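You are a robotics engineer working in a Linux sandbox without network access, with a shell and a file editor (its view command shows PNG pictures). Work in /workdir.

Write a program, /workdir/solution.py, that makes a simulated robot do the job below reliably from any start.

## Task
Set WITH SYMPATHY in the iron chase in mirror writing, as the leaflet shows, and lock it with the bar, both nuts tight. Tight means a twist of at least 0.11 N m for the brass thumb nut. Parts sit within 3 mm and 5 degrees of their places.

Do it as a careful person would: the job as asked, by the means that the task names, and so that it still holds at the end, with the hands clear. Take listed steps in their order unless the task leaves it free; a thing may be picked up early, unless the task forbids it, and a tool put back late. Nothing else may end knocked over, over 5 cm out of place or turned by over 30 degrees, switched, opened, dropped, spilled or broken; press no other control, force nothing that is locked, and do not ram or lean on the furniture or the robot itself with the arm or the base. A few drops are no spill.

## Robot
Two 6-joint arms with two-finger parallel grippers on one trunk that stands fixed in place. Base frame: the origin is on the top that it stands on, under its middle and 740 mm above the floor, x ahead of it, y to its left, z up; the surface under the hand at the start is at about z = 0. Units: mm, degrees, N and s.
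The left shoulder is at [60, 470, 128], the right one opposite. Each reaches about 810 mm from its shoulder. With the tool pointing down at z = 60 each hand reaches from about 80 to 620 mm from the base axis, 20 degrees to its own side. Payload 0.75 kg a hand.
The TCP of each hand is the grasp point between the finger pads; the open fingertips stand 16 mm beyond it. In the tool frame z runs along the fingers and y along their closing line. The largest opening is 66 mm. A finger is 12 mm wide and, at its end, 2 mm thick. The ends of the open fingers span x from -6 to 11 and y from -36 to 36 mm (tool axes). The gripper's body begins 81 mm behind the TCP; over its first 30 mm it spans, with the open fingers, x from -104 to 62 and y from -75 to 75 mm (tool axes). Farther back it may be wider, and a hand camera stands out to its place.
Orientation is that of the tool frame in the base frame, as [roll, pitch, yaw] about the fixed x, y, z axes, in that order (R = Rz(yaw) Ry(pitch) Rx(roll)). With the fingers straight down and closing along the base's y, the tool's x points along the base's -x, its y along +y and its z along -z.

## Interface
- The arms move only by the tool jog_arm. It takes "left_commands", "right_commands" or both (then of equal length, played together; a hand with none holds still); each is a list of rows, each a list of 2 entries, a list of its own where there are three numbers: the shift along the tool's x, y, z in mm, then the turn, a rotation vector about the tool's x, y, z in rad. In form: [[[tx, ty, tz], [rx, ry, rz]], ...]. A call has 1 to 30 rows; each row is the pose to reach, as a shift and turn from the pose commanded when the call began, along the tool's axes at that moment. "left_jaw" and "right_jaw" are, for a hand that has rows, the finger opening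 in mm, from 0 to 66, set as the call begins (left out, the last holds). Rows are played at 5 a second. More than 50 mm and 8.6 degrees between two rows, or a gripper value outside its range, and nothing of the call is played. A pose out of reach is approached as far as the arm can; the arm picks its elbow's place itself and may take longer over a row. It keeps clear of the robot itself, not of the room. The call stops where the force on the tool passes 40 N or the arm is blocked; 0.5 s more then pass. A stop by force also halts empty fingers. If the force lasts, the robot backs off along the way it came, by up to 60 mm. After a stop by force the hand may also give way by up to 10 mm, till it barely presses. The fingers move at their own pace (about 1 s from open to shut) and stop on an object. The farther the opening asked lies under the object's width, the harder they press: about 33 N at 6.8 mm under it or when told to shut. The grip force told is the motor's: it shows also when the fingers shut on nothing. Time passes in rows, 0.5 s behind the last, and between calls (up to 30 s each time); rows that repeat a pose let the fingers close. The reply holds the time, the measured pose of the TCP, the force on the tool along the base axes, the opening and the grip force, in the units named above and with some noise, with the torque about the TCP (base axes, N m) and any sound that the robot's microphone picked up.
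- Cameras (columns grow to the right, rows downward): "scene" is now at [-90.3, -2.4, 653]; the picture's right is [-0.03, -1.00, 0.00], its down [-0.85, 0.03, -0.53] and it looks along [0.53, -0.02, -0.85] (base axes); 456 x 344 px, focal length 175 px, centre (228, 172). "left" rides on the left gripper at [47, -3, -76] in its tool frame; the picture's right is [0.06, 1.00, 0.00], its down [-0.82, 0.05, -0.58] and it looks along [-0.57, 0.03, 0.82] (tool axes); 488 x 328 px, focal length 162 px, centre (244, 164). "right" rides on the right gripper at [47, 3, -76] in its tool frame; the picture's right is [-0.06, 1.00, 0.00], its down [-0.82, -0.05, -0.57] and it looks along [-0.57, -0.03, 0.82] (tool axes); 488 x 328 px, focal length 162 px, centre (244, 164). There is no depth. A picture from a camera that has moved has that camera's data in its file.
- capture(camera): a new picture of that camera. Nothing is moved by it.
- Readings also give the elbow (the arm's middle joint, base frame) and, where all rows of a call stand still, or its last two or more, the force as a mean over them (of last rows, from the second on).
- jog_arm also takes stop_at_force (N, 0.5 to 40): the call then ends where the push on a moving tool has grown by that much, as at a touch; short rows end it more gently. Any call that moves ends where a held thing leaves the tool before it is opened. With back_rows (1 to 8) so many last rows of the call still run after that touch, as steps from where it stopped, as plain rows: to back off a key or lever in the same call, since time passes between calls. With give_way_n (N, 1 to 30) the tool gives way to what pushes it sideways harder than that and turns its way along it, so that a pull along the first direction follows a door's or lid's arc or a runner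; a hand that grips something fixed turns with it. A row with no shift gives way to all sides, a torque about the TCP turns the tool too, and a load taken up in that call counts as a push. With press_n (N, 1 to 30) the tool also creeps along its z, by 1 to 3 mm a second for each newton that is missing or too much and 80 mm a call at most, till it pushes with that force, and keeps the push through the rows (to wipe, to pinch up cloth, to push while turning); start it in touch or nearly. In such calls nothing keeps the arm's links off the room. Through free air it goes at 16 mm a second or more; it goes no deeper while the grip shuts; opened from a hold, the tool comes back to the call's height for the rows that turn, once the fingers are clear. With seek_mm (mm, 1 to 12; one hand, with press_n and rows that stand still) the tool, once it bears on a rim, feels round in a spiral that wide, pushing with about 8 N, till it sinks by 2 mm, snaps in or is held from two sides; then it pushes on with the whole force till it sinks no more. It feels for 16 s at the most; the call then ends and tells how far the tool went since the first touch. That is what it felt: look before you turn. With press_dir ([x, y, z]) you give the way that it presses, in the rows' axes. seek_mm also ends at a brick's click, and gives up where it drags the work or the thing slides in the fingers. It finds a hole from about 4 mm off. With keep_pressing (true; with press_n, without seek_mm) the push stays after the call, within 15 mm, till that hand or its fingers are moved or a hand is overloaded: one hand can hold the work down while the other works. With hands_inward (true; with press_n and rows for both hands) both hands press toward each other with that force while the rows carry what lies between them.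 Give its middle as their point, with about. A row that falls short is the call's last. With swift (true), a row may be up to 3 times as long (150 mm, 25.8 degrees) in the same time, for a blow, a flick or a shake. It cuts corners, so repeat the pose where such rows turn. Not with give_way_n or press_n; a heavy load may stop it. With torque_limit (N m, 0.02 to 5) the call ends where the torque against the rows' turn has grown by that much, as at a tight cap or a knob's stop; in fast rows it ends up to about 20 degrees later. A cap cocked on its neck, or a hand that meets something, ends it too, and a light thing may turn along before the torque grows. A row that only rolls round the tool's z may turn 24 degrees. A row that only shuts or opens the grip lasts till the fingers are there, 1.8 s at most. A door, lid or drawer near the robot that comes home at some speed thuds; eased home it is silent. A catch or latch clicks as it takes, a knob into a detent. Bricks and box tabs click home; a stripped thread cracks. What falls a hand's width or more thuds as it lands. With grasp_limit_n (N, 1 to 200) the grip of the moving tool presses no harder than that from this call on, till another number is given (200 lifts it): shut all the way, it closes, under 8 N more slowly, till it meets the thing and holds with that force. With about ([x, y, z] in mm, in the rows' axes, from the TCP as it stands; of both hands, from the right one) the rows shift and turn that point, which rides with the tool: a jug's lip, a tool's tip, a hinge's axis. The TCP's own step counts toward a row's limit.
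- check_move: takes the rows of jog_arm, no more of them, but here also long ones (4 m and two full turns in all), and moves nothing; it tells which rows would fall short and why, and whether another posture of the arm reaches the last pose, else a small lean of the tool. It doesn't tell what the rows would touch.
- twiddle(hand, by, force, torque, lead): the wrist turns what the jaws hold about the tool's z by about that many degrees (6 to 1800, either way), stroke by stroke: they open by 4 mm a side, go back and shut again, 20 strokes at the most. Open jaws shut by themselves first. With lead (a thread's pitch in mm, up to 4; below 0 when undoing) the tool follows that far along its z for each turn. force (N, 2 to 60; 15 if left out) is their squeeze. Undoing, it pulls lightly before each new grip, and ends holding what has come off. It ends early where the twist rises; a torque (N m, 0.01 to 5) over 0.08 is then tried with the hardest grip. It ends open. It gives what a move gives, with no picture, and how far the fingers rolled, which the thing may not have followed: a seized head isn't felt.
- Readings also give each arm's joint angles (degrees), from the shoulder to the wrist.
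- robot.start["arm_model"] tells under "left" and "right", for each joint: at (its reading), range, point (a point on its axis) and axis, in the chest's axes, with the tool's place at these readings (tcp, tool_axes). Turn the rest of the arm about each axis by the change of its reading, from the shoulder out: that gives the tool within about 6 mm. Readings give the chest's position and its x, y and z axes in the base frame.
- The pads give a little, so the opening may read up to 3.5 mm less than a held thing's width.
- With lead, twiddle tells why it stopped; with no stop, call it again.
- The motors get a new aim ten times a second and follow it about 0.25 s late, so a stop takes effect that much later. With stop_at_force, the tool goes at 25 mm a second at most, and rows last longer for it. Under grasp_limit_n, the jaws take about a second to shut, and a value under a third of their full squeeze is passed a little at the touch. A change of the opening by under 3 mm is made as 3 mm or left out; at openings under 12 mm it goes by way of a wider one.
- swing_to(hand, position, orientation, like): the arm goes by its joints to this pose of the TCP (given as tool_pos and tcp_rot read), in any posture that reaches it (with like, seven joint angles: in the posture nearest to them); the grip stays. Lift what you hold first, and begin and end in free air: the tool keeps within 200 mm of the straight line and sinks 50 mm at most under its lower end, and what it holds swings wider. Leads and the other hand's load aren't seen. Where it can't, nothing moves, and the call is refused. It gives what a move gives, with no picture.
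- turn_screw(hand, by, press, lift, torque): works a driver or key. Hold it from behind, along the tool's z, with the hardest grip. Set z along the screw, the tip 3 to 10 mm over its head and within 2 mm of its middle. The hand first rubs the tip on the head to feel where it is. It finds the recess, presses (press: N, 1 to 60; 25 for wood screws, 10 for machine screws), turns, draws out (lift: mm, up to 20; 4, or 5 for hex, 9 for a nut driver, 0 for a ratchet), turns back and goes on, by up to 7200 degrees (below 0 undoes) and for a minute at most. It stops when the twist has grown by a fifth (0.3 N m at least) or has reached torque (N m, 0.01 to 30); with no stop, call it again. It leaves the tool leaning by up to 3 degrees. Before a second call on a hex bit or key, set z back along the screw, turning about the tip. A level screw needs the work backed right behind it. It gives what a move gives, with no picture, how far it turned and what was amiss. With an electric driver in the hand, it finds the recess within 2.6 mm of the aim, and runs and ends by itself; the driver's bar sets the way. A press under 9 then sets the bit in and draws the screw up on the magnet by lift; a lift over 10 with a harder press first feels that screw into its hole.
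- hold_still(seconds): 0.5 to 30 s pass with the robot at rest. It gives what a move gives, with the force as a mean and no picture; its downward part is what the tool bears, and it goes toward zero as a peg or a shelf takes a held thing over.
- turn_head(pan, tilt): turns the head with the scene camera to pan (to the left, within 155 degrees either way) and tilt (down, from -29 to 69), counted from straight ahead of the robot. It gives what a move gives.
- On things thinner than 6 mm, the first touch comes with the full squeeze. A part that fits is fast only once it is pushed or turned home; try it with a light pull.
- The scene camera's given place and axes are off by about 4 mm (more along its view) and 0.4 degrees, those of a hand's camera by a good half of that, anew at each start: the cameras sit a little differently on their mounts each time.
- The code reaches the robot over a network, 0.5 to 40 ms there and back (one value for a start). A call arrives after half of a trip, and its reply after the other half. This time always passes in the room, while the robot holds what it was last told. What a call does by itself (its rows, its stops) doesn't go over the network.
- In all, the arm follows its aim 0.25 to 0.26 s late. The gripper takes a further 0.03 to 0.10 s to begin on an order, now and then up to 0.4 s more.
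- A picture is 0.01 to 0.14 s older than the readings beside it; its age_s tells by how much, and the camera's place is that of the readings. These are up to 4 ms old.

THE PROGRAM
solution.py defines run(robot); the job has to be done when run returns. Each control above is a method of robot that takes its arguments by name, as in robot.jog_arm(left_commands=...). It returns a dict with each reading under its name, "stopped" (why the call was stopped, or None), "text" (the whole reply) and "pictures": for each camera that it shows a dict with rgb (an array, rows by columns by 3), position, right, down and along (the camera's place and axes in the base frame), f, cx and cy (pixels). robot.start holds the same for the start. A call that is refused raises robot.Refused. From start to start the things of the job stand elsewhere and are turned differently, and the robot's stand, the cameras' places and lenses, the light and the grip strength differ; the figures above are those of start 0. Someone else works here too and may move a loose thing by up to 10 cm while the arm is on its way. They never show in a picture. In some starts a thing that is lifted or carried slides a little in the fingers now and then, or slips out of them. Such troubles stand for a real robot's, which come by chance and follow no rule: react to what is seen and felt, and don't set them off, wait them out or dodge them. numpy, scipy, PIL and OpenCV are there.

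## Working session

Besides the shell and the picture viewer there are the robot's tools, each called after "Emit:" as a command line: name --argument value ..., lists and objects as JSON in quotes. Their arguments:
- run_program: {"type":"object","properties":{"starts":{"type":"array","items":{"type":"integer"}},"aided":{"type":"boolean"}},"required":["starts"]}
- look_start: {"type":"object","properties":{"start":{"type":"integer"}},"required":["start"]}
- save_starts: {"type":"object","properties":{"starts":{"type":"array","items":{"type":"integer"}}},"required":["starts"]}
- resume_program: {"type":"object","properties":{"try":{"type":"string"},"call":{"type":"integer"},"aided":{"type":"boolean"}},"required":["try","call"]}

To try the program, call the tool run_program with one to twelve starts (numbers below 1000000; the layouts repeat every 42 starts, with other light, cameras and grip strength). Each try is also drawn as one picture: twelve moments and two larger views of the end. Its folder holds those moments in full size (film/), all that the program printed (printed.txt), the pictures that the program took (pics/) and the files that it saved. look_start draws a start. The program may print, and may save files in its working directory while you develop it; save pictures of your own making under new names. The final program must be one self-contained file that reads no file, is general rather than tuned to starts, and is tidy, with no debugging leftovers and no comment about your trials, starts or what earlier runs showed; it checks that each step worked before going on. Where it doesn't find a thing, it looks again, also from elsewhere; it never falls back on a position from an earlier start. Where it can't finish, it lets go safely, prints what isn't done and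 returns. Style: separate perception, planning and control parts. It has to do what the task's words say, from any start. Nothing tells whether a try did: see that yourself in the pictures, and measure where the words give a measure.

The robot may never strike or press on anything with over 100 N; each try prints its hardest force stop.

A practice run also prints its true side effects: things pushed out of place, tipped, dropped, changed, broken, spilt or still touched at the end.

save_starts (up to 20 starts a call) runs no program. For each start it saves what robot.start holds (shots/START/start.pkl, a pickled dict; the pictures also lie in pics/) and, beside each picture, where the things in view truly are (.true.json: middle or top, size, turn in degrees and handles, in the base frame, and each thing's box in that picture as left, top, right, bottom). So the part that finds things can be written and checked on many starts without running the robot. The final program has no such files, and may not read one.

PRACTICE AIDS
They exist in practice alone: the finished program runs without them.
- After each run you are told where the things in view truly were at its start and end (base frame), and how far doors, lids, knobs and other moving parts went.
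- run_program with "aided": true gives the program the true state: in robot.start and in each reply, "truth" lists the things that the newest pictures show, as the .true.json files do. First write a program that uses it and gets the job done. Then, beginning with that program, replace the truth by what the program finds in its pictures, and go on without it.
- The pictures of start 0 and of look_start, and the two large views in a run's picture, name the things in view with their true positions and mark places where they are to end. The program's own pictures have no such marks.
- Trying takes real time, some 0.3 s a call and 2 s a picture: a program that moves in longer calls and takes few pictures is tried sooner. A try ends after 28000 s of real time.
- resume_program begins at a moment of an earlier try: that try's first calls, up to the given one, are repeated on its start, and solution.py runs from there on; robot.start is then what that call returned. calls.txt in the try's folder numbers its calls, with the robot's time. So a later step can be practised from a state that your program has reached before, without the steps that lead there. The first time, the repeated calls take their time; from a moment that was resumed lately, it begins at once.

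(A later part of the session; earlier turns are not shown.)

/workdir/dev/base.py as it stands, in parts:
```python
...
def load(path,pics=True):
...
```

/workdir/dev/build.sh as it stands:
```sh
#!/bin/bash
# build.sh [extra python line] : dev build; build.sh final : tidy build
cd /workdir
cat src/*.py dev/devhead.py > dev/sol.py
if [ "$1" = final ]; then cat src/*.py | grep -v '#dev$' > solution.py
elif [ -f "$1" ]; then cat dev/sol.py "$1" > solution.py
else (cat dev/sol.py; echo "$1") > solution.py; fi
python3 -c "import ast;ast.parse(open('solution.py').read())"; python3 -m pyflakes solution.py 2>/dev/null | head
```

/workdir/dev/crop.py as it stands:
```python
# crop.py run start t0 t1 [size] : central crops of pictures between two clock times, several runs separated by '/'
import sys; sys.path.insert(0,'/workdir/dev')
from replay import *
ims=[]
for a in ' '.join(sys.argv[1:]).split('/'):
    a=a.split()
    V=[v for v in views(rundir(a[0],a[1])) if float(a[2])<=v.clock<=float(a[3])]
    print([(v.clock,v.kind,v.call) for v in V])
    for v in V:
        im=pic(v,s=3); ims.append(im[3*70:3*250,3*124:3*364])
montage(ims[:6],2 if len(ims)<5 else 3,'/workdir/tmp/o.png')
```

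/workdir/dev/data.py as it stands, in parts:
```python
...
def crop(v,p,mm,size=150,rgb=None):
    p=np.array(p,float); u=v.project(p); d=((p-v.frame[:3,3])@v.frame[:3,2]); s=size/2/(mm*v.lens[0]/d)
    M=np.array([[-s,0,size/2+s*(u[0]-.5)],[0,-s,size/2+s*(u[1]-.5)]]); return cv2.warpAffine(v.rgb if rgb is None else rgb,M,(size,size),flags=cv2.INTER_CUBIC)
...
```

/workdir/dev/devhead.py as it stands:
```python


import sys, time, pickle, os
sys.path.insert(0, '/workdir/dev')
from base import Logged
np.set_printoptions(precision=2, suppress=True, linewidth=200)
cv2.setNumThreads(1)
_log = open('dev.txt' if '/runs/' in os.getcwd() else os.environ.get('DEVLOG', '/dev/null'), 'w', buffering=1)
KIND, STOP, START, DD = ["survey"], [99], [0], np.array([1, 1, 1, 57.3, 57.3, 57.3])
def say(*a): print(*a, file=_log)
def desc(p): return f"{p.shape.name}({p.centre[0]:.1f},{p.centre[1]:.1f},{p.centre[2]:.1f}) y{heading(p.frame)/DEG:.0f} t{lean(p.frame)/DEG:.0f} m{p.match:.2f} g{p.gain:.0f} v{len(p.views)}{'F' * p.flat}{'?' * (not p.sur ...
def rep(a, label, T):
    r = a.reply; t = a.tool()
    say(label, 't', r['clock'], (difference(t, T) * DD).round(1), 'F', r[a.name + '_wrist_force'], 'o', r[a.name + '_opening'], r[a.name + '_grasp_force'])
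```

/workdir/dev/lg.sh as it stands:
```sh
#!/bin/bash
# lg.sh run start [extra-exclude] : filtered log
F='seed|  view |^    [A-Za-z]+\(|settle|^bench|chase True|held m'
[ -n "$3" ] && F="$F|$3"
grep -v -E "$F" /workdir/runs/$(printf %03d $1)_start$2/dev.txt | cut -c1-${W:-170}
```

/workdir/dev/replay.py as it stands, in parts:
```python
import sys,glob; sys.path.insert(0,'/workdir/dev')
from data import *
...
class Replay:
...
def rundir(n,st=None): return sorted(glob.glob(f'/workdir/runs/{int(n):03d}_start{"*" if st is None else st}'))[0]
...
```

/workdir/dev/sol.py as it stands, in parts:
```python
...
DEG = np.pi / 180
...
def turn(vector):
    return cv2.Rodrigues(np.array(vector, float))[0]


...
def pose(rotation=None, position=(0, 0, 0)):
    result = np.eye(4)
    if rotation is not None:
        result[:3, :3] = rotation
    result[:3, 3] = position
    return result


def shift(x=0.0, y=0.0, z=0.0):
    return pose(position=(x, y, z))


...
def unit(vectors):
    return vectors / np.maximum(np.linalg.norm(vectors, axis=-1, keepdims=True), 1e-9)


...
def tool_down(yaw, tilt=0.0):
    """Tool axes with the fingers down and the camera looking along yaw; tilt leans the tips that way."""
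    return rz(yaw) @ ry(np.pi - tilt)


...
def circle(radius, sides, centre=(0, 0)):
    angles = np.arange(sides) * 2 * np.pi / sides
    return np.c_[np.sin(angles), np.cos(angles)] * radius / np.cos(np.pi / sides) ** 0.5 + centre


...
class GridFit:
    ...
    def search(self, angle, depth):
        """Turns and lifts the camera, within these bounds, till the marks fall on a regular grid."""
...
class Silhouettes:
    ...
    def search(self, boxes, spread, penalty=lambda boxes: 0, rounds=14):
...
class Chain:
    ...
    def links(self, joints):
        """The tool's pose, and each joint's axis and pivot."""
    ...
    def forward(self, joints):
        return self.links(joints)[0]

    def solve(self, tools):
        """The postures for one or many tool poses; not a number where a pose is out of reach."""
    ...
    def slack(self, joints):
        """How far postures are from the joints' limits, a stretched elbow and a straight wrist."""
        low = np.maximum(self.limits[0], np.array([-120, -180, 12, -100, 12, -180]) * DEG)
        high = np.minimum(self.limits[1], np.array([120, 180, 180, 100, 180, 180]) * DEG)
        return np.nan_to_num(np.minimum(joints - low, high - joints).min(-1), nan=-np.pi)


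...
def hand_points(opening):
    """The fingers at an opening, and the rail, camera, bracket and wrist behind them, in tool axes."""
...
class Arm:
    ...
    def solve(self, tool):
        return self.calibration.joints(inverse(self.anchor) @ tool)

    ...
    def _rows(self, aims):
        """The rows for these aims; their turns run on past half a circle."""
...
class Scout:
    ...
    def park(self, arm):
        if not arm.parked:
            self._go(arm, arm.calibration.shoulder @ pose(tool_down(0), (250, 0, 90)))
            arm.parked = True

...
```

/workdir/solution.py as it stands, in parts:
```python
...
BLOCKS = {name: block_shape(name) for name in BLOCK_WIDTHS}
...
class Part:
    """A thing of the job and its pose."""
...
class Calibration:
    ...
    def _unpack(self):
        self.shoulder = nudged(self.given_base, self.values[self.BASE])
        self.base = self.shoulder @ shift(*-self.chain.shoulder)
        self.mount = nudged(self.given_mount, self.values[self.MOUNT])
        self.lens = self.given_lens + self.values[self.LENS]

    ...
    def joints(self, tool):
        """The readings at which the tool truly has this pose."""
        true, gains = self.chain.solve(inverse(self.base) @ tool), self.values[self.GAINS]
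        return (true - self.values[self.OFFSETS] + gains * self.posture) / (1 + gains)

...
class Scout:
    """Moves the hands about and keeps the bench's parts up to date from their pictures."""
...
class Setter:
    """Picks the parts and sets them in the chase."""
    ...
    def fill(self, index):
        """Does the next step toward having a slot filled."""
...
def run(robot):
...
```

View /workdir/tmp/o.png

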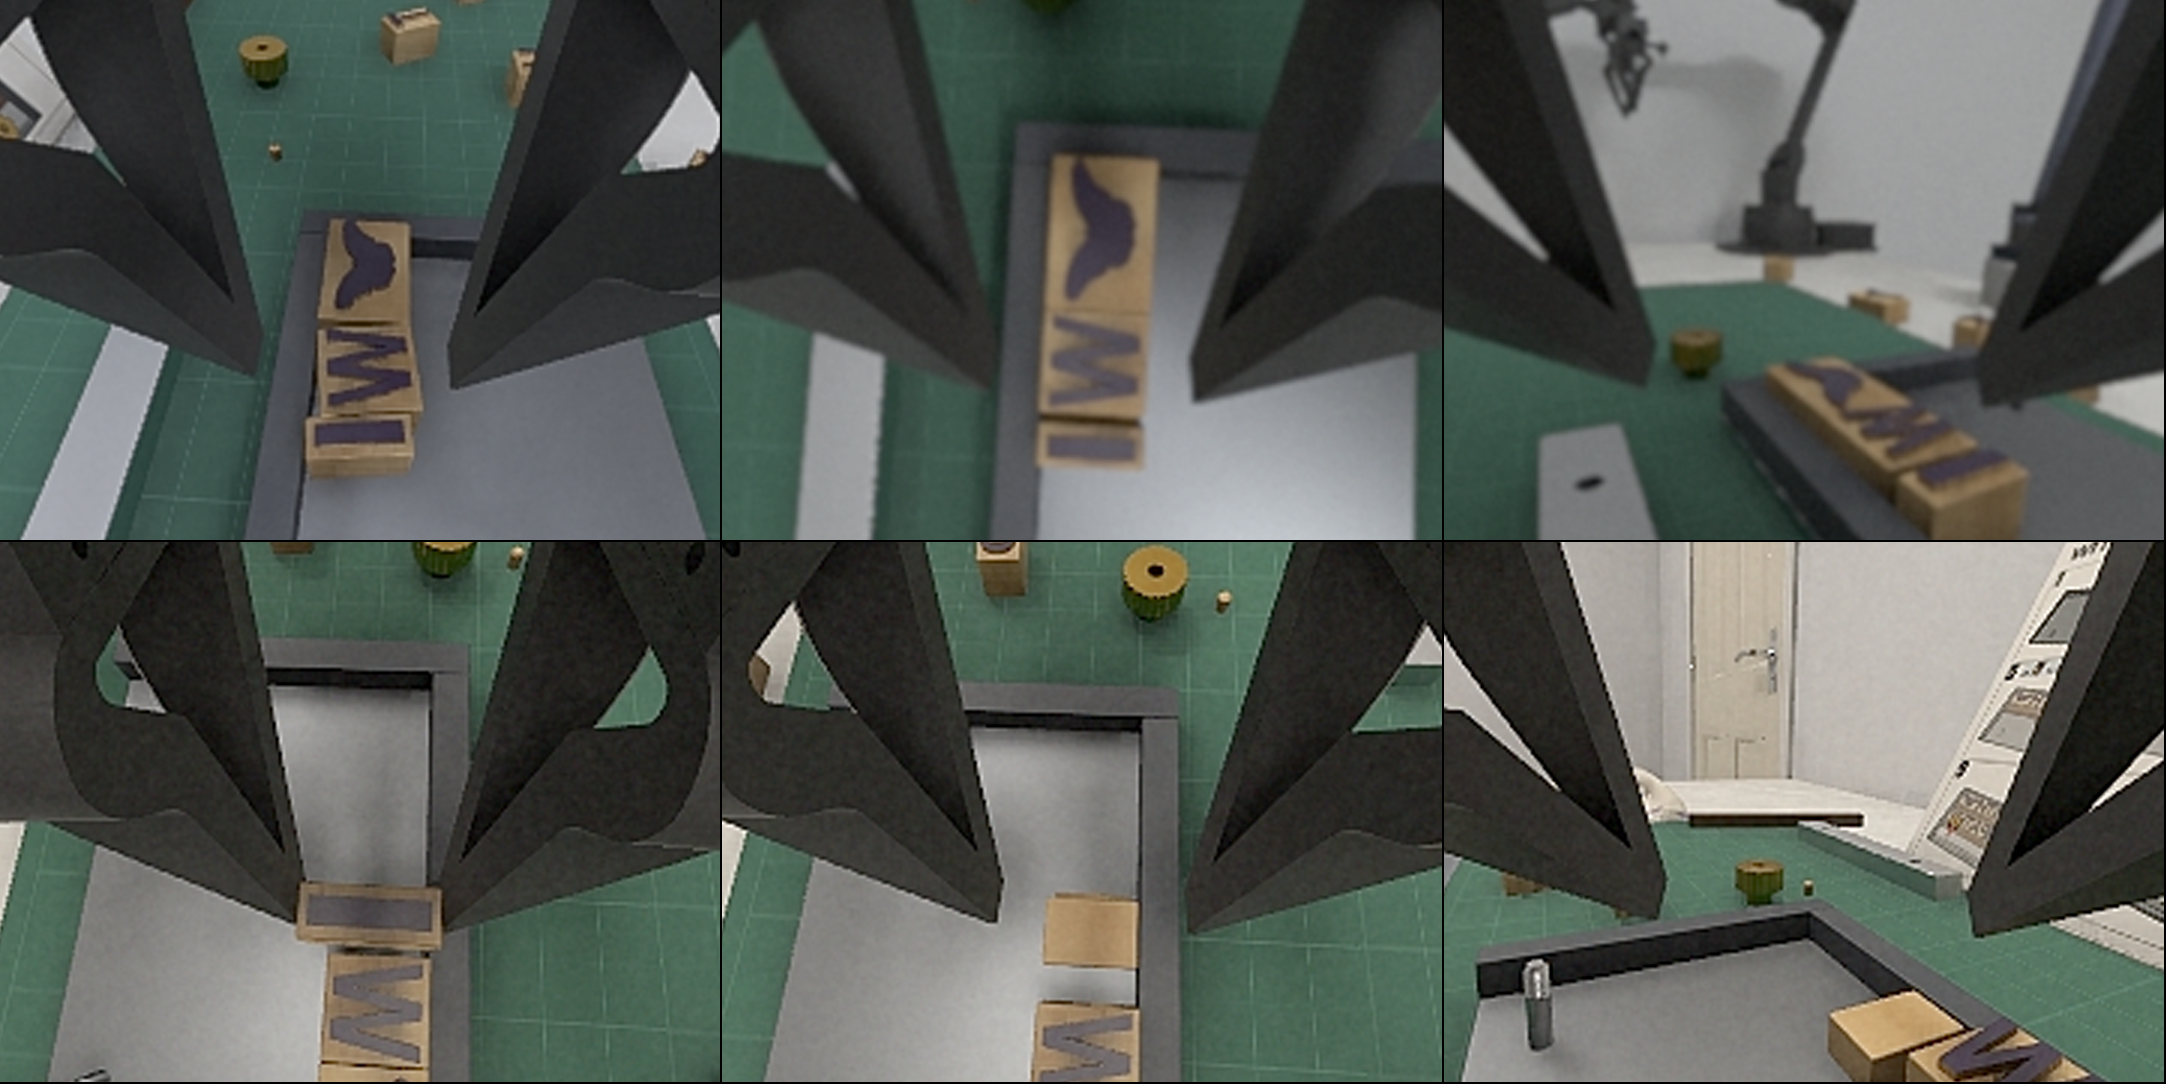

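```bash
cd /workdir; ls runs/019_start*/ | head -12; f=$(ls runs/019_start*/solution.py 2>/dev/null | head -1); [ -n "$f" ] && awk '/def set_block/,/def set_strip|def fill/' $f | head -40; W=130 dev/lg.sh 28 105 'no way|  pick|  read' | sed -n '/^move 1/,$p' | head -30 | sed 's/ F \[/ [/'
```

```text
runs/019_start0/:
calls.txt
dev.txt
film
film.png
log.pkl
pics
printed.txt
solution.py

runs/019_start11/:
calls.txt
    def set_block(self, arm, index, target):
        """Lowers a block beside its place and slides it against the back and its neighbour."""
        spare = SLOTS[index].spare
        neighbour = index > 0 and SLOTS[index - 1].shape is not STRIP
        gap = max(self.offset(self.filled[index - 1], SLOTS[index - 1])[1], 0) if neighbour else 0
        if spare > 10:
            entry, slides = (-4, gap + 4), [(1.5, gap + 3), (1, -1.8)]
        else:
            entry, slides = (-BLOCK_DEPTH - 4, spare - 4), [(-BLOCK_DEPTH - 3, spare + 1.2), (1.5, spare + 0.6), (1, 1)]
        self.scout.travel(arm, self._tool(arm, target, *entry, 45))
        self._aim(arm)
        arm.reach(self._tool(arm, target, *entry, 28), 12)
        self._lower(arm, target, *entry, 0.8)
        for slide in slides:
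            arm.creep(self._tool(arm, target, *slide, 0.8), 4)
            rep(arm, '    slide', self._tool(arm, target, 0, 0, 0))  #dev
        self.let_go(arm)

    def set_strip(self, arm, index, target):
move 1 W(-137.9,290.2,22.5) y-108 t0 m0.84 g244 v7F left cost 5.7 open 44 tilt 30 direct
trouble the left arm was stopped: out of reach
TROUBLE the left arm was stopped: out of reach
move 1 W(-137.8,290.2,22.5) y-108 t0 m0.84 g244 v8F left cost 8.7 open 44 tilt 30 direct
trouble the left arm was stopped: out of reach
TROUBLE the left arm was stopped: out of reach
move 1 W(-137.9,290.1,22.5) y-108 t0 m0.84 g244 v8F left cost 2.1 open 43 tilt 10 [ 23.  225.   22.5]
    at t 129.4 [ 0.2 -0.2  0.5  0.1 -0.1 -0.2] [0.8, -0.4, 2.6] o 44.0 0.0
    shut t 131.5 [ 0.   0.   0.2  0.1  0.  -0.2] [-0.2, 0.0, 0.3] o 28.1 22.5
    down t 137.9 [ 0.2 -0.  -0.  -0.   0.3  0. ] [1.0, -0.5, 1.0] o 28.1 23.3
    rest W(21.9,225.1,22.5) y-60 t0 m0.89 g52 v1F [-1.11  0.15 -0.    0.02 -0.05  0.08]
move 1 W(21.9,225.1,22.5) y-60 t0 m0.89 g52 v1F left cost 0.0 open 44 tilt 0 direct
    at t 147.6 [-0.4  0.4 -0.3  0.1  0.2 -0. ] [-0.4, 0.6, 1.4] o 44.0 0.1
    shut t 149.6 [-1.   0.5 -0.5  0.3  0.4  0.2] [-0.2, 0.0, -0.1] o 29.0 23.2
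    bring[-4.   4.   1.5] t 157.1 [ 0.8 -0.1 -0.2  0.2  0.2  0. ] [0.7, -0.8, 1.8] o 29.0 22.8
    bring[1.5 3.  1.5] t 158.1 [-1.  -0.5 -0.1  0.1  0.1 -0.1] [-3.6, 4.7, 0.2] o 29.0 23.1
    bring[ 1.2 -2.2  1.5] t 159.0 [-0.5  2.5 -1.1  0.5  0.3 -0. ] [-5.7, 7.0, 1.6] o 29.0 22.5
    rest W(-5.4,-26.8,28.8) y-90 t0 m0.80 g47 v1F [-0.47  0.33 -0.   -0.    0.    0.21]
HOME 1 W [-0.45  0.33 -0.   -0.    0.    0.21] t 163.5 cpu 24
move 2 I(123.7,64.2,22.5) y-50 t0 m0.80 g139 v7F left cost 1.8 open 44 tilt 20 direct
    at t 172.1 [ 0.3 -1.1  0.7  0.   0.   0.1] [-2.1, 1.9, 1.0] o 44.0 0.0
    shut t 176.0 [ 0.1  0.5  0.5  0.7  0.1 -0.2] [-1.2, 0.0, -0.3] o 29.0 22.7
    bring[-4.   4.3  1.5] t 183.1 [-0.6 -0.4  2.1 -0.  -0.1  0.1] [0.6, -0.2, 0.7] o 29.0 23.0
    bring[1.5 3.3 1.5] t 184.3 [-1.3  0.1  0.6 -0.  -0.2  0. ] [-1.8, 2.3, 0.0] o 29.0 23.0
    bring[ 1.2 -2.2  1.5] t 185.4 [-0.4  1.7  0.7 -0.  -0.1  0.1] [-4.1, 5.0, 1.0] o 29.0 22.7
    rest I(-5.4,-5.5,27.5) y-91 t5 m0.49 g6 v1? [-0.38  1.21 -1.31 -2.29  4.   -0.61]
study I(-5.4,-5.5,27.5) y-91 t5 m0.49 g6 v1?
   -> I(-5.7,-6.4,26.9) y91 t174 m0.38 g-3 v4? None
search I [-5.03 -6.71 28.8 ]
study I(-5.8,9.9,23.1) y-108 t90 m0.82 g45 v3F?
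```

```bash
cd /workdir; grep -h "^HOME" runs/028_start*/dev.txt | sed 's/[][]/ /g' | awk '$2<16{k=$2; x[k]=x[k] sprintf(" %.1f/%.1f/%.0f",$4,$5,$9)} END{for(k=0;k<16;k++) print k, x[k]}'; W=150 dev/lg.sh 28 103 'no way|  pick|  read' | tail -22 | sed 's/ F \[/ [/'
```

```text
0  -0.3/-0.0/-0 -0.2/0.4/-0 -0.5/0.2/-0 -0.4/-0.0/0 -0.9/0.4/0 -0.4/0.0/-0 -0.3/0.0/-0 -0.4/0.6/0 -0.2/-0.0/0 -0.4/0.4/-0 -1.2/0.5/-0 -0.4/-0.5/-0
1  -0.5/-0.1/-0 -0.3/0.3/0 -0.4/0.3/-0 -2.0/0.1/-0 -1.0/0.0/0 -0.5/0.3/0 -0.1/0.2/-0 -0.4/0.1/-0 -0.1/0.1/0 -0.1/-0.4/0 -0.2/-0.1/-0 -0.3/0.3/-0
2  -1.6/0.5/2 -0.6/0.9/2 -1.3/1.7/3 -0.2/1.0/1 -0.5/0.6/-0 -0.3/1.0/2 -0.5/0.1/0 -0.8/0.3/0 -0.9/1.8/-0
3  -0.5/0.3/-1 -0.2/0.0/0 -0.5/0.6/1 -0.0/0.5/1 -0.3/0.3/-0 -0.1/0.3/-0 -0.2/0.2/0 -1.2/0.6/-1 -0.5/0.1/-0
4  -0.4/0.1/-1 -1.3/0.3/-0 -0.5/0.3/-0 -0.1/0.1/0 -0.6/0.5/0 -0.6/0.2/0 -0.3/0.0/-0 -0.4/0.2/0 -0.8/0.2/0
5  -0.6/1.6/-0 -0.5/-0.2/0 -0.6/0.2/0 -0.3/1.4/0 -0.4/0.4/-0 -0.3/0.6/-0 -0.4/0.6/0 -0.6/0.4/0 -0.4/0.5/-0
6  -0.4/-0.1/-0 -0.5/0.1/0 -0.2/-0.3/-0 -0.1/0.1/0 -0.5/0.2/-0 -0.4/-0.1/-0 -0.3/0.1/0 -0.4/0.6/-0 -0.0/-0.1/0
7  -0.8/0.2/0 -1.3/0.3/-0 -0.8/0.2/0 -0.2/-0.1/-0 -0.6/0.1/-1 -0.1/-0.1/-0 -0.5/0.2/0 -0.5/0.3/0 0.2/0.1/0
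8  -2.0/-0.1/1 -1.0/0.5/-0 -0.6/-0.4/0 -0.2/0.4/0 -0.5/-0.4/-0 -1.3/0.4/1 -0.3/-0.1/0 -0.6/-0.3/0 -0.7/-0.1/0
9  -0.1/-0.1/-0 -0.7/0.1/-0 -0.5/-0.0/-0 -0.1/-0.0/-0 -0.3/-0.1/-0 -0.3/-0.2/-0 -0.4/0.2/0 -0.3/-0.1/-0 0.1/0.1/0
10  -0.4/0.5/-1 -0.8/0.2/1 -0.8/0.5/-1 -0.2/0.6/-0 -0.7/1.5/2 -0.2/0.6/1 -0.6/0.3/0 -0.9/0.1/1 -0.3/0.2/1
11  -0.4/0.4/0 -0.8/0.3/0 -0.6/0.5/-0 -0.5/0.4/-0 -0.2/0.6/-0 -0.3/0.5/-0 -0.3/0.3/-0 -0.3/0.2/0 -0.7/0.5/1
12  -2.1/0.0/1 -0.9/0.5/-0 -0.9/-0.2/-0 -0.2/-0.1/0 -1.5/0.5/0 -1.8/0.8/0 -1.0/1.1/0 -0.5/0.9/-1
13  -1.5/0.1/-0 -1.6/0.8/0 -1.0/0.2/0 -0.4/0.2/0 -0.7/0.4/1 -0.6/0.3/0
14  -0.7/1.4/-0 -1.1/0.8/1 -1.0/0.6/0 -0.6/2.0/-1 -0.6/0.5/0 -0.7/0.9/-0
15  0.1/0.3/-0 -0.2/-0.3/0 0.4/0.2/-0 -0.0/-0.1/0 0.2/-0.3/-0
HOME 14 Y [-1.12  0.78 -0.   -0.   -0.    0.9 ] t 893.8 cpu 43
move 15 strip(44.8,-290.0,17.4) y0 t0 m0.95 g289 v7F left cost 2.6 open 28 tilt 24 direct
    at t 902.0 [ 1.1  1.4 -0.5  0.2  0.1  0.1] [-2.9, 4.0, 0.7] o 27.9 0.2
    shut t 907.5 [ 0.2 -0.4  1.4 -0.2  0.4 -0.1] [2.8, -3.5, -0.4] o 12.9 27.5
    bring[-4.7  3.5 13.5] t 917.0 [ 0.1 -0.9  0.5 -0.1 -0.2  0. ] [-0.5, -1.2, 1.3] o 12.9 28.3
    bring[-4.7 -2.3 13.5] t 918.2 [ 0.1  2.1 -0.1  0.6  0.1  0.2] [-1.6, 7.2, 1.1] o 12.9 28.2
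    bring[-7.7 -1.   3. ] t 919.7 [ 1.4  1.3  0.2 -0.1 -0.1  0.2] [3.2, -2.3, -1.9] o 12.9 28.1
    rest strip(-77.2,0.1,23.7) y180 t0 m0.84 g27 v1F [-0.65 -0.01 -3.2   0.07  0.13 -0.31]
    rest strip(-77.1,0.1,23.7) y180 t0 m0.86 g32 v1F [ 0.17 -0.03 -0.   -0.    0.    0.04]
    push t 929.2 [-13.3  -1.    0.4   0.1   0.1  -0.3] [0.2, -1.0, 1.9] o 55.8 0.0
    push t 930.9 [ 0.6 -1.3  0.6  0.4  0.3 -0.3] [-6.5, 3.1, 3.6] o 55.8 0.5
    push t 932.1 [-3.7 -0.6  0.3 -0.2  0.1  0.2] [2.5, -3.6, -1.4] o 55.8 0.1
    rest strip(-70.7,-0.1,23.7) y0 t0 m0.81 g33 v1F [-0.19 -0.33  0.   -0.   -0.    0.03]
      row 7 m0.31 n1 [-0.41  0.96 -0.49]
      row 8 m0.22 n1 [-1.01  0.93  0.48]
      row 9 m0.83 n62 [-0.19 -0.28  0.24]
      row 10 m0.60 n67 [-0.16 -0.44  0.56]
      row 11 m0.74 n71 [-0.13  0.02 -0.51]
      row 12 m0.66 n54 [-0.15  0.18 -1.15]
      row 13 m0.48 n12 [-0.34  1.72  0.81]
      row 14 m0.00 n0 [-1.12  0.78  0.9 ]
HOME 15 strip [-0.17 -0.29  0.   -0.   -0.    0.01] t 934.5 cpu 44
```

```bash
cd /workdir; cat > dev/state.py <<'EOF'
# state(run,start,t=None): Scout+Setter of the current code in the state that a run had at its last fill() before clock t
import sys,os,pickle,importlib.util; sys.path.insert(0,'/workdir/dev')
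from replay import *
def snap(st):
    sc=st.scout
    return dict(clock=max(a.reply['clock'] for a in sc.arms), base=sc.planner.base,
      parts=[dict(name=p.shape.name,frame=p.frame.copy(),match=p.match,flat=p.flat,set=p.set,sure=p.sure,studies=p.studies) for p in sc.bench.parts],
      filled=[sc.bench.parts.index(p) if p in sc.bench.parts else None for p in st.filled],
      arms=[dict(values=a.calibration.values.copy(),joints=a.joints.copy(),aim=a.aim.copy(),anchor=a.anchor.copy(),parked=a.parked) for a in sc.arms],
      failures=[(a.name,f) for a,f in sc.planner.failures])
def states(run,start):
    d=rundir(run,start); S=[k['state'] for n,k,r in load(d,False) if n=='note:state']
    if S: return S
    f=f'/workdir/tmp/st_{run}_{start}.pkl'
    if not os.path.exists(f):
        sp=importlib.util.spec_from_file_location('old',d+'/solution.py'); m=importlib.util.module_from_spec(sp); sp.loader.exec_module(m)
        m.Logged=lambda r:r; fill=m.Setter.fill
        def f2(s,i): S.append(snap(s)); return fill(s,i)
        m.Setter.fill=f2
        try: m.run(Replay(d))
        except Exception as e: print('replay end',repr(e))
        pickle.dump(S,open(f,'wb'))
    return pickle.load(open(f,'rb'))
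class Fake:
    class Refused(Exception): pass
    def __init__(s,start): s.start=start; s.checks=0
    def check_move(s,**k): s.checks+=1; return {'text':'ok'}
    def note(s,*a,**k): pass
SH={s.name:s for s in [*sol.BLOCKS.values(),sol.STRIP,sol.BAR,sol.NUT,sol.CHASE]}
def state(run,start,t=1e9,k=None):
    S=states(run,start); s=S[k] if k is not None else [x for x in S if x['clock']<=t][-1]
    sc=sol.Scout(Fake(load(rundir(run,start))[0][2]))
    for q in s['parts']:
        p=sol.Part(SH[q['name']],q['frame']); p.__dict__.update({a:b for a,b in q.items() if a not in('name','frame')}); sc.bench.parts.append(p)
    for a,q in zip(sc.arms,s['arms']):
        a.calibration.values=q['values']; a.calibration._unpack(); a.joints,a.aim,a.anchor,a.parked=q['joints'],q['aim'],q['anchor'],q['parked']
    sc.planner.failures=[(sc.arms[n=='right'],f) for n,f in s['failures']]
    st=sol.Setter(sc); st.filled=[None if i is None else sc.bench.parts[i] for i in s['filled']]
    return sc,st
EOF
cat dev/data.py | head -20; sed -n '/class Logged/,/^def load/p' dev/base.py; for s in 103 104 111; do tail -4 runs/028_start$s/calls.txt | cut -c1-150; done; grep -c check_move runs/028_start1{03,04,11}/calls.txt
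```

```text
import sys; sys.path.insert(0,'/workdir/dev')
from sol import *
from base import load
import glob,pickle,os
np.set_printoptions(precision=2,suppress=True,linewidth=200)
def dataset(d):
    L=load(d); st=L[0][2]; views=[]; fingers=[]; calib={}; last=None
    yc=None
    for n,k,r in L:
        if n=='capture': last=r['pictures'].get(k['camera'])
        if n=='note:view':
            v=View(last['rgb'],k['frame'],k['lens']); v.hand=k['hand']; v.kind=k['kind']; v.located=k['located']; v.opening=k.get('opening',66.); v.mount=k.get('mount'); views.append(v)
        if n=='note:fingers': fingers.append(dict(k,rgb=last['rgb']))
        if n=='note:calib': calib[k['hand']]=k
    for v in views:
        if v.mount is None and v.hand in calib: v.mount=calib[v.hand]['mount']
    yc=min((-65,-15,35,85,135,235),key=lambda y:abs(y-find_y(st)))
    truth=[dict(t,centre=np.array(t['centre'])-[340,yc,0]) for t in st.get('truth',[])]
    return dict(views=views,fingers=fingers,calib=calib,truth=truth,yc=yc,start=st)
def find_y(st):
class Logged:
    """wraps robot; appends every call to log.pkl (pictures by file index)"""
    def __init__(s,robot):
        s._r=robot; s.start=robot.start; s.Refused=robot.Refused; s._f=open('log.pkl','wb'); s._n=0; s._dump('start',{},robot.start)
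    def _dump(s,n,k,r):
        if isinstance(r,dict):
            r={a:b for a,b in r.items()}
            if 'pictures' in r: r['pictures']={c:{a:(cv2.imencode('.png',b)[1] if a=='rgb' else b) for a,b in p.items()} for c,p in r['pictures'].items()}
        pickle.dump((n,k,r),s._f); s._f.flush()
    def note(s,name,**k): s._dump('note:'+name,k,None)
    def __getattr__(s,name):
        def f(**k):
            try: r=getattr(s._r,name)(**k)
            except s.Refused as e:
                s._dump('refused:'+name,k,str(e)); raise
            s._dump(name,k,r); return r
        return f
def load(path,pics=True):
1360 934.5 s jog_arm
1361 934.6 s capture
1362 936.9 s check_move
1363 938.7 s jog_arm
739 607.8 s jog_arm
740 607.8 s capture
741 616.1 s check_move
742 618.8 s jog_arm
1369 642.6 s check_move
1370 642.6 s check_move
1371 642.6 s check_move
1372 645.6 s jog_arm
runs/028_start103/calls.txt:647
runs/028_start104/calls.txt:260
runs/028_start111/calls.txt:903
```

```bash
cd /workdir; cat > tmp/d1.py <<'EOF'
import sys; sys.path.insert(0,'/workdir/dev')
from state import *
for s in sys.argv[1:]:
    S=states(28,int(s)); print(s,len(S),S[-1]['clock'])
EOF
(python3 tmp/d1.py 103 107 > tmp/a.txt 2>&1 &  python3 tmp/d1.py 111 104 108 > tmp/b.txt 2>&1; wait); cat tmp/a.txt tmp/b.txt; W=150 dev/lg.sh 28 104 'no way|  pick|  read' | tail -12 | sed 's/ F \[/ [/';  W=130 dev/lg.sh 28 108 'no way|  pick|  read|  at t|shut t|down t' | sed -n '/^move 12/,$p' | head -14
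```

```text
Not done: the bar could not be set
103 63 934.5
Not done: the H could not be set
replay end Trouble('no free way for the right arm')
107 44 666.8
Not done: the H could not be set
111 47 620.4
Not done: the strip could not be set
104 49 607.8
Not done: the T could not be set
108 42 729.9
    bring[1.  1.  1.5] t 576.3 [-1.4  0.1 -1.  -0.4  0.3  0.1] [1.9, 5.2, 0.2] o 28.9 32.9
    rest Y(-49.6,74.6,28.8) y-90 t0 m0.89 g36 v1F [-0.97  0.61  0.   -0.   -0.    0.12]
HOME 14 Y [-0.98  0.61  0.   -0.   -0.    0.12] t 580.8 cpu 30
move 15 strip(52.9,-383.8,17.4) y155 t0 m0.88 g244 v7F right cost 0.7 open 28 tilt 12 direct
    at t 586.1 [ 0.8  1.2  0.5  0.2  0.  -0.2] [0.0, 0.2, 1.5] o 27.8 0.0
    shut t 589.9 [ 0.4  0.   0.3 -0.1  0.1 -0.2] [2.8, 0.3, 0.4] o 12.7 33.4
    bring[-4.7  3.5 13.5] t 598.2 [ 0.9  0.5 -0.1  0.3 -0.2 -0.1] [-0.7, 0.1, 2.0] o 12.7 32.9
    bring[-4.7 -2.3 13.5] t 599.7 [ 0.   1.3 -1.6  0.4 -0.2  0.2] [2.8, 7.9, -0.6] o 12.7 33.0
    bring[-7.7 -1.   3. ] t 601.6 [ 0.7  0.3 -0.5  0.4 -0.  -0.1] [-1.0, -3.7, -1.6] o 12.7 32.7
    rest strip(-78.6,-1.7,23.7) y180 t0 m0.87 g26 v1F [-1.04 -1.15 -2.51 -0.38  0.03  0.01]
    rest strip(-78.0,-0.5,23.1) y-180 t2 m0.91 g40 v1 [ 0.6   1.23 -0.58  0.51 -2.45  0.41]
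TROUBLE the strip does not lie flat in the chase
move 12 T(8.9,-330.8,22.5) y-100 t0 m0.84 g145 v6F right cost 1.7 open 33 tilt 0 [ -69.  -175.    22.5]
    rest T(-69.9,-175.9,22.5) y-61 t0 m0.90 g39 v1F [-0.86 -0.88  0.    0.   -0.   -0.58]
move 12 T(-69.9,-175.9,22.5) y-61 t0 m0.90 g39 v1F right cost 1.5 open 44 tilt 0 [ -92.  -150.    22.5]
    rest T(-92.7,-150.0,22.5) y60 t0 m0.93 g44 v1F [-0.72  0.04  0.    0.    0.   -0.43]
move 12 T(-92.7,-150.0,22.5) y60 t0 m0.93 g44 v1F right cost 1.4 open 44 tilt 0 [ -69.  -175.    22.5]
    rest T(-69.7,-176.5,22.5) y-60 t0 m0.86 g38 v1F [-0.69 -1.49  0.   -0.   -0.   -0.13]
move 12 T(-69.7,-176.5,22.5) y-60 t0 m0.86 g38 v1F right cost 1.5 open 44 tilt 0 [ -92.  -150.    22.5]
    rest T(-93.3,-150.6,22.5) y60 t0 m0.93 g44 v1F [-1.33 -0.57  0.    0.    0.   -0.09]
move 12 T(-93.3,-150.6,22.5) y60 t0 m0.93 g44 v1F right cost 1.4 open 44 tilt 0 [ -69.  -175.    22.5]
    rest T(-69.5,-176.4,22.5) y-60 t0 m0.86 g38 v1F [-0.52 -1.37  0.    0.   -0.    0.44]
move 12 T(-69.5,-176.4,22.5) y-60 t0 m0.86 g38 v1F right cost 1.5 open 44 tilt 0 [ -92.  -150.    22.5]
    rest T(-94.0,-150.9,22.5) y60 t0 m0.94 g44 v1F [-1.97 -0.86  0.   -0.    0.   -0.32]
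move 12 T(-94.0,-150.9,22.5) y60 t0 m0.94 g44 v1F right cost 1.4 open 44 tilt 0 [ -69.  -175.    22.5]
    rest T(-69.6,-175.8,22.5) y-60 t0 m0.87 g39 v1F [-0.62 -0.85  0.   -0.    0.    0.4 ]
```

```bash
cd /workdir; cat > tmp/d2.py <<'EOF'
import sys,re,collections; sys.path.insert(0,'/workdir/dev')
from replay import *
C=collections.Counter(); ex={}
for d in sorted(glob.glob('runs/028_*')):
    for n,k,r in load(d,False):
        if n=='check_move':
            t=re.sub(r'[-\d.]+','#',r['text']); t=re.sub(r'(#, )+#','#',t); C[t[:400]]+=1; ex[t[:400]]=r
        if n=='jog_arm' and 'out of reach' in r['text']: print(d,r['clock'],[ (a,b) for a,b in r.items() if 'out of reach' in a], r['text'][:0])
for t,c in C.most_common(12): print(c,ex[t]['text'][:520].replace('\n',' | '));print()
print(ex[C.most_common(2)[1][0]].keys())
EOF
python3 tmp/d2.py
```

```text
runs/028_start102 511.9 [('left hand out of reach, approached as far as the arm can', "row 7 (row 7: the arm would meet the robot's body; short by 5.0 mm and 2.0 degrees)")] 
runs/028_start102 685.2 [('left hand out of reach, approached as far as the arm can', "row 6 (row 6: the arm would meet the robot's body; short by 3.0 mm and 0.0 degrees)")] 
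runs/028_start102 764.3 [('left hand out of reach, approached as far as the arm can', "row 12 (row 12: the arm would meet the robot's body; short by 3.0 mm and 3.0 degrees)")] 
runs/028_start105 112.0 [('left hand out of reach, approached as far as the arm can', "row 5 (row 5: the arm would meet the robot's body; short by 5.0 mm and 0.0 degrees)")] 
runs/028_start105 120.7 [('left hand out of reach, approached as far as the arm can', "row 4 (row 4: the arm would meet the robot's body; short by 5.0 mm and 0.0 degrees)")] 
runs/028_start107 581.0 [('right hand out of reach, approached as far as the arm can', "row 15 (row 15: the arm would meet the robot's body; short by 3.0 mm and 3.0 degrees)")] 
runs/028_start107 655.1 [('right hand out of reach, approached as far as the arm can', "row 4 (row 4: the arm would meet the robot's body; short by 4.0 mm and 0.0 degrees)")] 
runs/028_start107 655.9 [('right hand out of reach, approached as far as the arm can', "row 1 (row 1: the arm would meet the robot's body; short by 8.0 mm and 1.0 degrees)")] 
runs/028_start107 656.7 [('right hand out of reach, approached as far as the arm can', "row 1 (row 1: the arm would meet the robot's body; short by 9.0 mm and 1.0 degrees)")] 
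runs/028_start107 657.5 [('right hand out of reach, approached as far as the arm can', "row 1 (row 1: the arm would meet the robot's body; short by 9.0 mm and 1.0 degrees)")] 
runs/028_start107 658.2 [('right hand out of reach, approached as far as the arm can', "row 1 (row 1: the arm would meet the robot's body; short by 3.0 mm and 1.0 degrees)")] 
runs/028_start107 659.0 [('right hand out of reach, approached as far as the arm can', "row 1 (row 1: the arm would meet the robot's body; short by 9.0 mm and 1.0 degrees)")] 
runs/028_start107 659.8 [('right hand out of reach, approached as far as the arm can', "row 1 (row 1: the arm would meet the robot's body; short by 27.0 mm and 2.0 degrees)")] 
runs/028_start107 660.9 [('right hand out of reach, approached as far as the arm can', "row 1 (row 1: the arm would meet the robot's body; short by 28.0 mm and 2.0 degrees)")] 
runs/028_start107 662.1 [('right hand out of reach, approached as far as the arm can', "row 1 (row 1: the arm would meet the robot's body; short by 28.0 mm and 2.0 degrees)")] 
runs/028_start107 663.2 [('right hand out of reach, approached as far as the arm can', "row 1 (row 1: the arm would meet the robot's body; short by 26.0 mm and 2.0 degrees)")] 
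runs/028_start107 664.5 [('right hand out of reach, approached as far as the arm can', "row 1 (row 1: the arm would meet the robot's body; short by 27.0 mm and 2.0 degrees)")] 
runs/028_start107 665.6 [('right hand out of reach, approached as far as the arm can', "row 1 (row 1: the arm would meet the robot's body; short by 28.0 mm and 2.0 degrees)")] 
runs/028_start107 666.8 [('right hand out of reach, approached as far as the arm can', "row 1 (row 1: the arm would meet the robot's body; short by 28.0 mm and 2.0 degrees)")] 
runs/028_start107 668.0 [('right hand out of reach, approached as far as the arm can', "row 1 (row 1: the arm would meet the robot's body; short by 28.0 mm and 2.0 degrees)")] 
runs/028_start111 84.9 [('right hand out of reach, approached as far as the arm can', "row 15 (row 15: the arm would meet the robot's body; short by 3.0 mm and 0.0 degrees)")] 
runs/028_start112 451.6 [('left hand out of reach, approached as far as the arm can', "row 5 (row 5: the arm would meet the robot's body; short by 4.0 mm and 0.0 degrees)")] 
runs/028_start112 454.6 [('left hand out of reach, approached as far as the arm can', "row 3 (row 3: the arm would meet the robot's body; short by 3.0 mm and 0.0 degrees)")] 
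runs/028_start112 461.4 [('left hand out of reach, approached as far as the arm can', "row 4 (row 4: the arm would meet the robot's body; short by 8.0 mm and 0.0 degrees)")] 
runs/028_start112 507.0 [('left hand out of reach, approached as far as the arm can', "row 3 (row 3: the arm would meet the robot's body; short by 12.0 mm and 0.0 degrees)")] 
runs/028_start112 508.4 [('left hand out of reach, approached as far as the arm can', "row 1 (row 1: the arm would meet the robot's body; short by 6.0 mm and 0.0 degrees)")] 
1514 every row is in reach

1434 left hand would fall short: row 7, 8, 9, 10 (row 7: the arm would meet the robot's body; short by 20.0 mm and 0.0 degrees; no clear posture reaches the last pose from here; it does with the tool turned by [-3.0, 10.0, -11.0] degrees about the base axes)

1211 left hand would fall short: row 18, 19, 20, 21, 22, 23, 24 (row 18: the arm would meet the other arm; short by 5.0 mm and 0.0 degrees; no clear posture reaches the last pose from here; it does with the tool turned by [-28.0, 7.0, 7.0] degrees about the base axes)

438 left hand would fall short: row 17, 18, 19, 20, 21, 22 (row 17: the arm would meet the other arm; short by 13.0 mm and 1.0 degrees; no clear posture reaches the last pose from here)

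314 right hand would fall short: row 9, 10, 11 (row 9: the arm would meet the robot's body; short by 20.0 mm and 0.0 degrees; no clear posture reaches the last pose from here; it does with the tool turned by [-8.0, 13.0, 0.0] degrees about the base axes)

304 left hand would fall short: row 19, 20, 21, 22, 23, 24, 25, 26, 27, 28 (row 19: the arm would meet the robot's body; short by 12.0 mm and 1.0 degrees; no clear posture reaches the last pose from here)

298 right hand would fall short: row 29 (row 29: the arm would meet the other arm; short by 55.0 mm and 0.0 degrees; no clear posture reaches the last pose from here; it does with the tool turned by [15.0, 0.0, 0.0] degrees about the base axes)

212 left hand would fall short: row 23 (row 23: the arm would meet the other arm; short by 25.0 mm and 0.0 degrees; another posture of the arm reaches the last pose)

136 right hand would fall short: row 1, 2, 3, 4 (row 1: the arm would meet the robot's body; short by 68.0 mm and 2.0 degrees; another posture of the arm reaches the last pose)

92 right hand would fall short: row 21, 22, 23, 24, 25, 26, 27, 28, 29 (row 21: the arm would meet the other arm; short by 7.0 mm and 4.0 degrees; no clear posture reaches the last pose from here)

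48 right hand would fall short: row 29 (row 29: the arm would meet the other arm; short by 56.0 mm and 0.0 degrees; another posture of the arm reaches the last pose)

25 right hand would fall short: row 20, 21, 22, 23, 24, 25, 26 (row 20: the arm would meet the robot's body; short by 3.0 mm and 1.0 degrees; no clear posture reaches the last pose from here)

dict_keys(['stopped', 'text', 'left hand would fall short', 'truth', 'pictures'])
```

```bash
cd /workdir
cat > tmp/x_body.py <<'EOF'

def run(robot):
    import re
    scout = Scout(robot)
    for a in scout.arms: scout.park(a)
    rng = np.random.default_rng(int(robot.start['pictures']['scene']['rgb'].sum()))
    out = []; t0 = time.time()
    while time.time() - t0 < 330:
        k = len(out) % 2; arm = scout.arms[k]; s = 1 - 2 * k
        if rng.random() < 0.65: p = (rng.uniform(90, 290), s * rng.uniform(-200, 260), rng.uniform(15, 170))
        else:
            r, a = rng.uniform(110, 330), rng.uniform(-100, 100) * DEG
            p = (60 + r * np.cos(a), s * 470 + r * np.sin(a), rng.uniform(15, 170))
        tl, az = rng.uniform(0, 50) * DEG, rng.uniform(0, 6.283)
        T = pose(turn(tl * np.array([np.cos(az), np.sin(az), 0])) @ tool_down(rng.uniform(0, 6.283)), p)
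        q = arm.chain.solve(T)
        if arm.chain.slack(q) < 0: continue
        via = q.copy()
        far = arm.chain.solve(shift(110, s * 60, 30) @ T if abs(p[1]) < 270 and p[0] < 290 and np.hypot(p[0] - 60, p[1] - s * 470) > 200 else shift(*(130 * unit(np.array([p[0] - 60, p[1] - s * 470])))) @ T)
        if arm.chain.slack(far) < 0: continue
        far[5] = q[5] if abs(far[5] - q[5]) > 1.5 else far[5]
        path = np.vstack([np.linspace(arm.aim, far, 7)[1:], np.linspace(far, q, 24)[1:]])
        try: r = robot.check_move(**arm._rows(list(path)))
        except robot.Refused as e: continue
        out.append((k, path, r['text']))
    pickle.dump((out, [(a.chain.shoulder, a.chain.lengths, a.chain.limits) for a in scout.arms]), open('body.pkl', 'wb'))
    print(len(out))
EOF
dev/build.sh tmp/x_body.py
```

```text
(no output)
```

Emit:
run_program --starts '[7,100]' --aided true

```text
start 7: the program ran to its end; ended at 29 s after 1682 calls; force stops 0; side effects: none; picture: runs/029_start7/film.png
truly, at the start (base frame, mm): iron chase middle [297.0, 135.0, 26.0], turned -90.0 degrees; butterfly block middle [157.0, -108.0, 12.0], turned -42.0 degrees; letter w block middle [188.0, 438.0, 19.0], turned -130.0 degrees; letter i block middle [471.0, 132.0, 23.0], turned 26.0 degrees; letter t block middle [432.0, 299.0, 23.0], turned -29.0 degrees; letter h block middle [172.0, 7.0, 11.0], turned 25.0 degrees; butterfly block middle [303.0, 555.0, 12.0], turned -10.0 degrees; letter s block middle [273.0, 268.0, 23.0], turned 158.0 degrees; letter y block middle [441.0, -96.0, 23.0], turned -23.0 degrees; letter m block middle [206.0, 331.0, 23.0], turned 6.0 degrees; letter p block middle [210.0, -294.0, 10.0], turned 104.0 degrees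; letter a block middle [202.0, 522.0, 23.0], turned 149.0 degrees; letter t block middle [427.0, -198.0, 23.0], turned -37.0 degrees; letter h block middle [170.0, 212.0, 15.0], turned 87.0 degrees; letter y block middle [274.0, -195.0, 23.0], turned -62.0 degrees; spacing strip middle [443.0, 384.0, 18.0], turned 175.0 degrees
truly, at the end (base frame, mm): iron chase middle [297.0, 135.0, 26.0], turned -90.0 degrees; butterfly block middle [157.0, -108.0, 12.0], turned -42.0 degrees; letter w block middle [188.0, 438.0, 19.0], turned -130.0 degrees; letter i block middle [471.0, 132.0, 23.0], turned 26.0 degrees; letter t block middle [432.0, 299.0, 23.0], turned -29.0 degrees; letter h block middle [172.0, 7.0, 11.0], turned 25.0 degrees; butterfly block middle [303.0, 555.0, 12.0], turned -10.0 degrees; letter s block middle [273.0, 268.0, 23.0], turned 158.0 degrees; letter y block middle [441.0, -96.0, 23.0], turned -23.0 degrees; letter m block middle [206.0, 331.0, 23.0], turned 6.0 degrees; letter p block middle [210.0, -294.0, 10.0], turned 104.0 degrees; letter a block middle [202.0, 522.0, 23.0], turned 149.0 degrees; letter t block middle [427.0, -198.0, 23.0], turned -37.0 degrees; letter h block middle [170.0, 212.0, 15.0], turned 87.0 degrees; letter y block middle [274.0, -195.0, 23.0], turned -62.0 degrees; spacing strip middle [443.0, 384.0, 18.0], turned 175.0 degrees
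1678

start 100: the program ran to its end; ended at 23 s after 1606 calls; force stops 0; side effects: none; picture: runs/029_start100/film.png
truly, at the start (base frame, mm): iron chase middle [297.0, 35.0, 26.0], turned -90.0 degrees; butterfly block middle [261.0, -382.0, 17.0], turned 3.0 degrees; letter w block middle [245.0, 324.0, 23.0], turned -91.0 degrees; letter i block middle [464.0, -63.0, 23.0], turned -135.0 degrees; letter t block middle [423.0, 280.0, 23.0], turned 82.0 degrees; letter h block middle [175.0, -311.0, 12.0], turned 104.0 degrees; butterfly block middle [298.0, 424.0, 23.0], turned -122.0 degrees; letter s block middle [202.0, 273.0, 23.0], turned -162.0 degrees; letter y block middle [368.0, -391.0, 11.0], turned -64.0 degrees; letter m block middle [317.0, 190.0, 23.0], turned -123.0 degrees; letter p block middle [157.0, 6.0, 12.0], turned 144.0 degrees; letter a block middle [211.0, 401.0, 23.0], turned -105.0 degrees; letter t block middle [315.0, -300.0, 23.0], turned 139.0 degrees; letter h block middle [327.0, 281.0, 23.0], turned -118.0 degrees; letter y block middle [214.0, -223.0, 23.0], turned 3.0 degrees; spacing strip middle [363.0, 351.0, 18.0], turned 179.0 degrees
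truly, at the end (base frame, mm): iron chase middle [297.0, 35.0, 26.0], turned -90.0 degrees; butterfly block middle [261.0, -382.0, 17.0], turned 3.0 degrees; letter w block middle [245.0, 324.0, 23.0], turned -91.0 degrees; letter i block middle [464.0, -63.0, 23.0], turned -135.0 degrees; letter t block middle [423.0, 280.0, 23.0], turned 82.0 degrees; letter h block middle [175.0, -311.0, 12.0], turned 104.0 degrees; butterfly block middle [298.0, 424.0, 23.0], turned -122.0 degrees; letter s block middle [202.0, 273.0, 23.0], turned -162.0 degrees; letter y block middle [368.0, -391.0, 11.0], turned -64.0 degrees; letter m block middle [317.0, 190.0, 23.0], turned -123.0 degrees; letter p block middle [157.0, 6.0, 12.0], turned 144.0 degrees; letter a block middle [211.0, 401.0, 23.0], turned -105.0 degrees; letter t block middle [315.0, -300.0, 23.0], turned 139.0 degrees; letter h block middle [327.0, 281.0, 23.0], turned -118.0 degrees; letter y block middle [214.0, -223.0, 23.0], turned 3.0 degrees; spacing strip middle [363.0, 351.0, 18.0], turned 179.0 degrees
1602
```

```bash
cd /workdir; cat > tmp/d3.py <<'EOF'
import sys,re,collections; sys.path.insert(0,'/workdir/dev')
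from state import *
sc=sol.Scout(Fake(load(rundir(29,7))[0][2]))
ch=[a.chain for a in sc.arms]
F=[];B=[];C=collections.Counter()
for st in (7,100):
    out,_=pickle.load(open(f'runs/029_start{st}/body.pkl','rb'))
    for k,path,t in out:
        m=re.search(r'\(row (\d+): ([^;]*);',t)
        if not m: C['ok']+=1; F+=[(k,q) for q in path[[10,20,28]]]; continue
        i=int(m[1])-1; C[(m[2],i>=7)]+=1
        if i>=8 and 'body' in m[2]: B.append((k,path[i])); F.append((k,path[i-1])); F.append((k,path[i-2]))
print(C)
def geo(S):
    T=np.array([ch[k].forward(q) for k,q in S]); P=np.array([ch[k].links(q)[2] for k,q in S]); k=np.array([k for k,q in S])
    return T,P,k,np.array([q for k,q in S])
pickle.dump((geo(F),geo(B)),open('tmp/body.pkl','wb'))
T,P,k,q=geo(B)
pts=hand_points(66)
W=pts[None,:,:3]@T[:,:3,:3].transpose(0,2,1)+T[:,None,:3,3]
dp=np.hypot(W[...,0],W[...,1]).min(1); sh=np.array([c.shoulder for c in ch])[k]
do=np.hypot(W[...,0]-sh[:,None,0],W[...,1]-sh[:,None,1]).min(1)
post=dp<do+40
print(post.sum(),(~post).sum(),np.percentile(dp[post],[0,5,25,50,75,95,100]),np.percentile(do[~post],[0,5,25,50,75,95,100]))
im=np.full((900,1500,3),255,np.uint8)
for j,(w,t,p,kk) in enumerate(zip(W,T,P,k)):
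    c=(0,0) if post[j] else sh[j,:2]
    i=np.hypot(w[:,0]-c[0],w[:,1]-c[1]).argmin(); x,y,z=w[i]; y=y*(1-2*kk)
    col=(255,0,0) if pts[i,0]<-50 else (0,160,0) if pts[i,0]>40 and pts[i,2]>-105 else (0,0,255) if pts[i,2]<-112 else (0,0,0) if pts[i,2]<-80 else (200,0,200)
    cv2.circle(im,(int(300+y*1.5),int(420-x*1.5)),2,col,-1)
    cv2.circle(im,(int((50 if post[j] else 800)+np.hypot(x-c[0],y-abs(c[1]))*2.5),int(890-z*1.2)),2,col,-1)
cv2.imwrite('tmp/o.png',im[...,::-1])
EOF
python3 tmp/d3.py
```

```text
Traceback (most recent call last):
  File "/workdir/tmp/d3.py", line 3, in <module>
    sc=sol.Scout(Fake(load(rundir(29,7))[0][2]))
                      ~~~~^^^^^^^^^^^^^^
  File "/workdir/dev/base.py", line 57, in load
    with open(path+'/log.pkl','rb') as f:
         ~~~~^^^^^^^^^^^^^^^^^^^^^^
FileNotFoundError: [Errno 2] No such file or directory: '/workdir/runs/029_start7/log.pkl'
```

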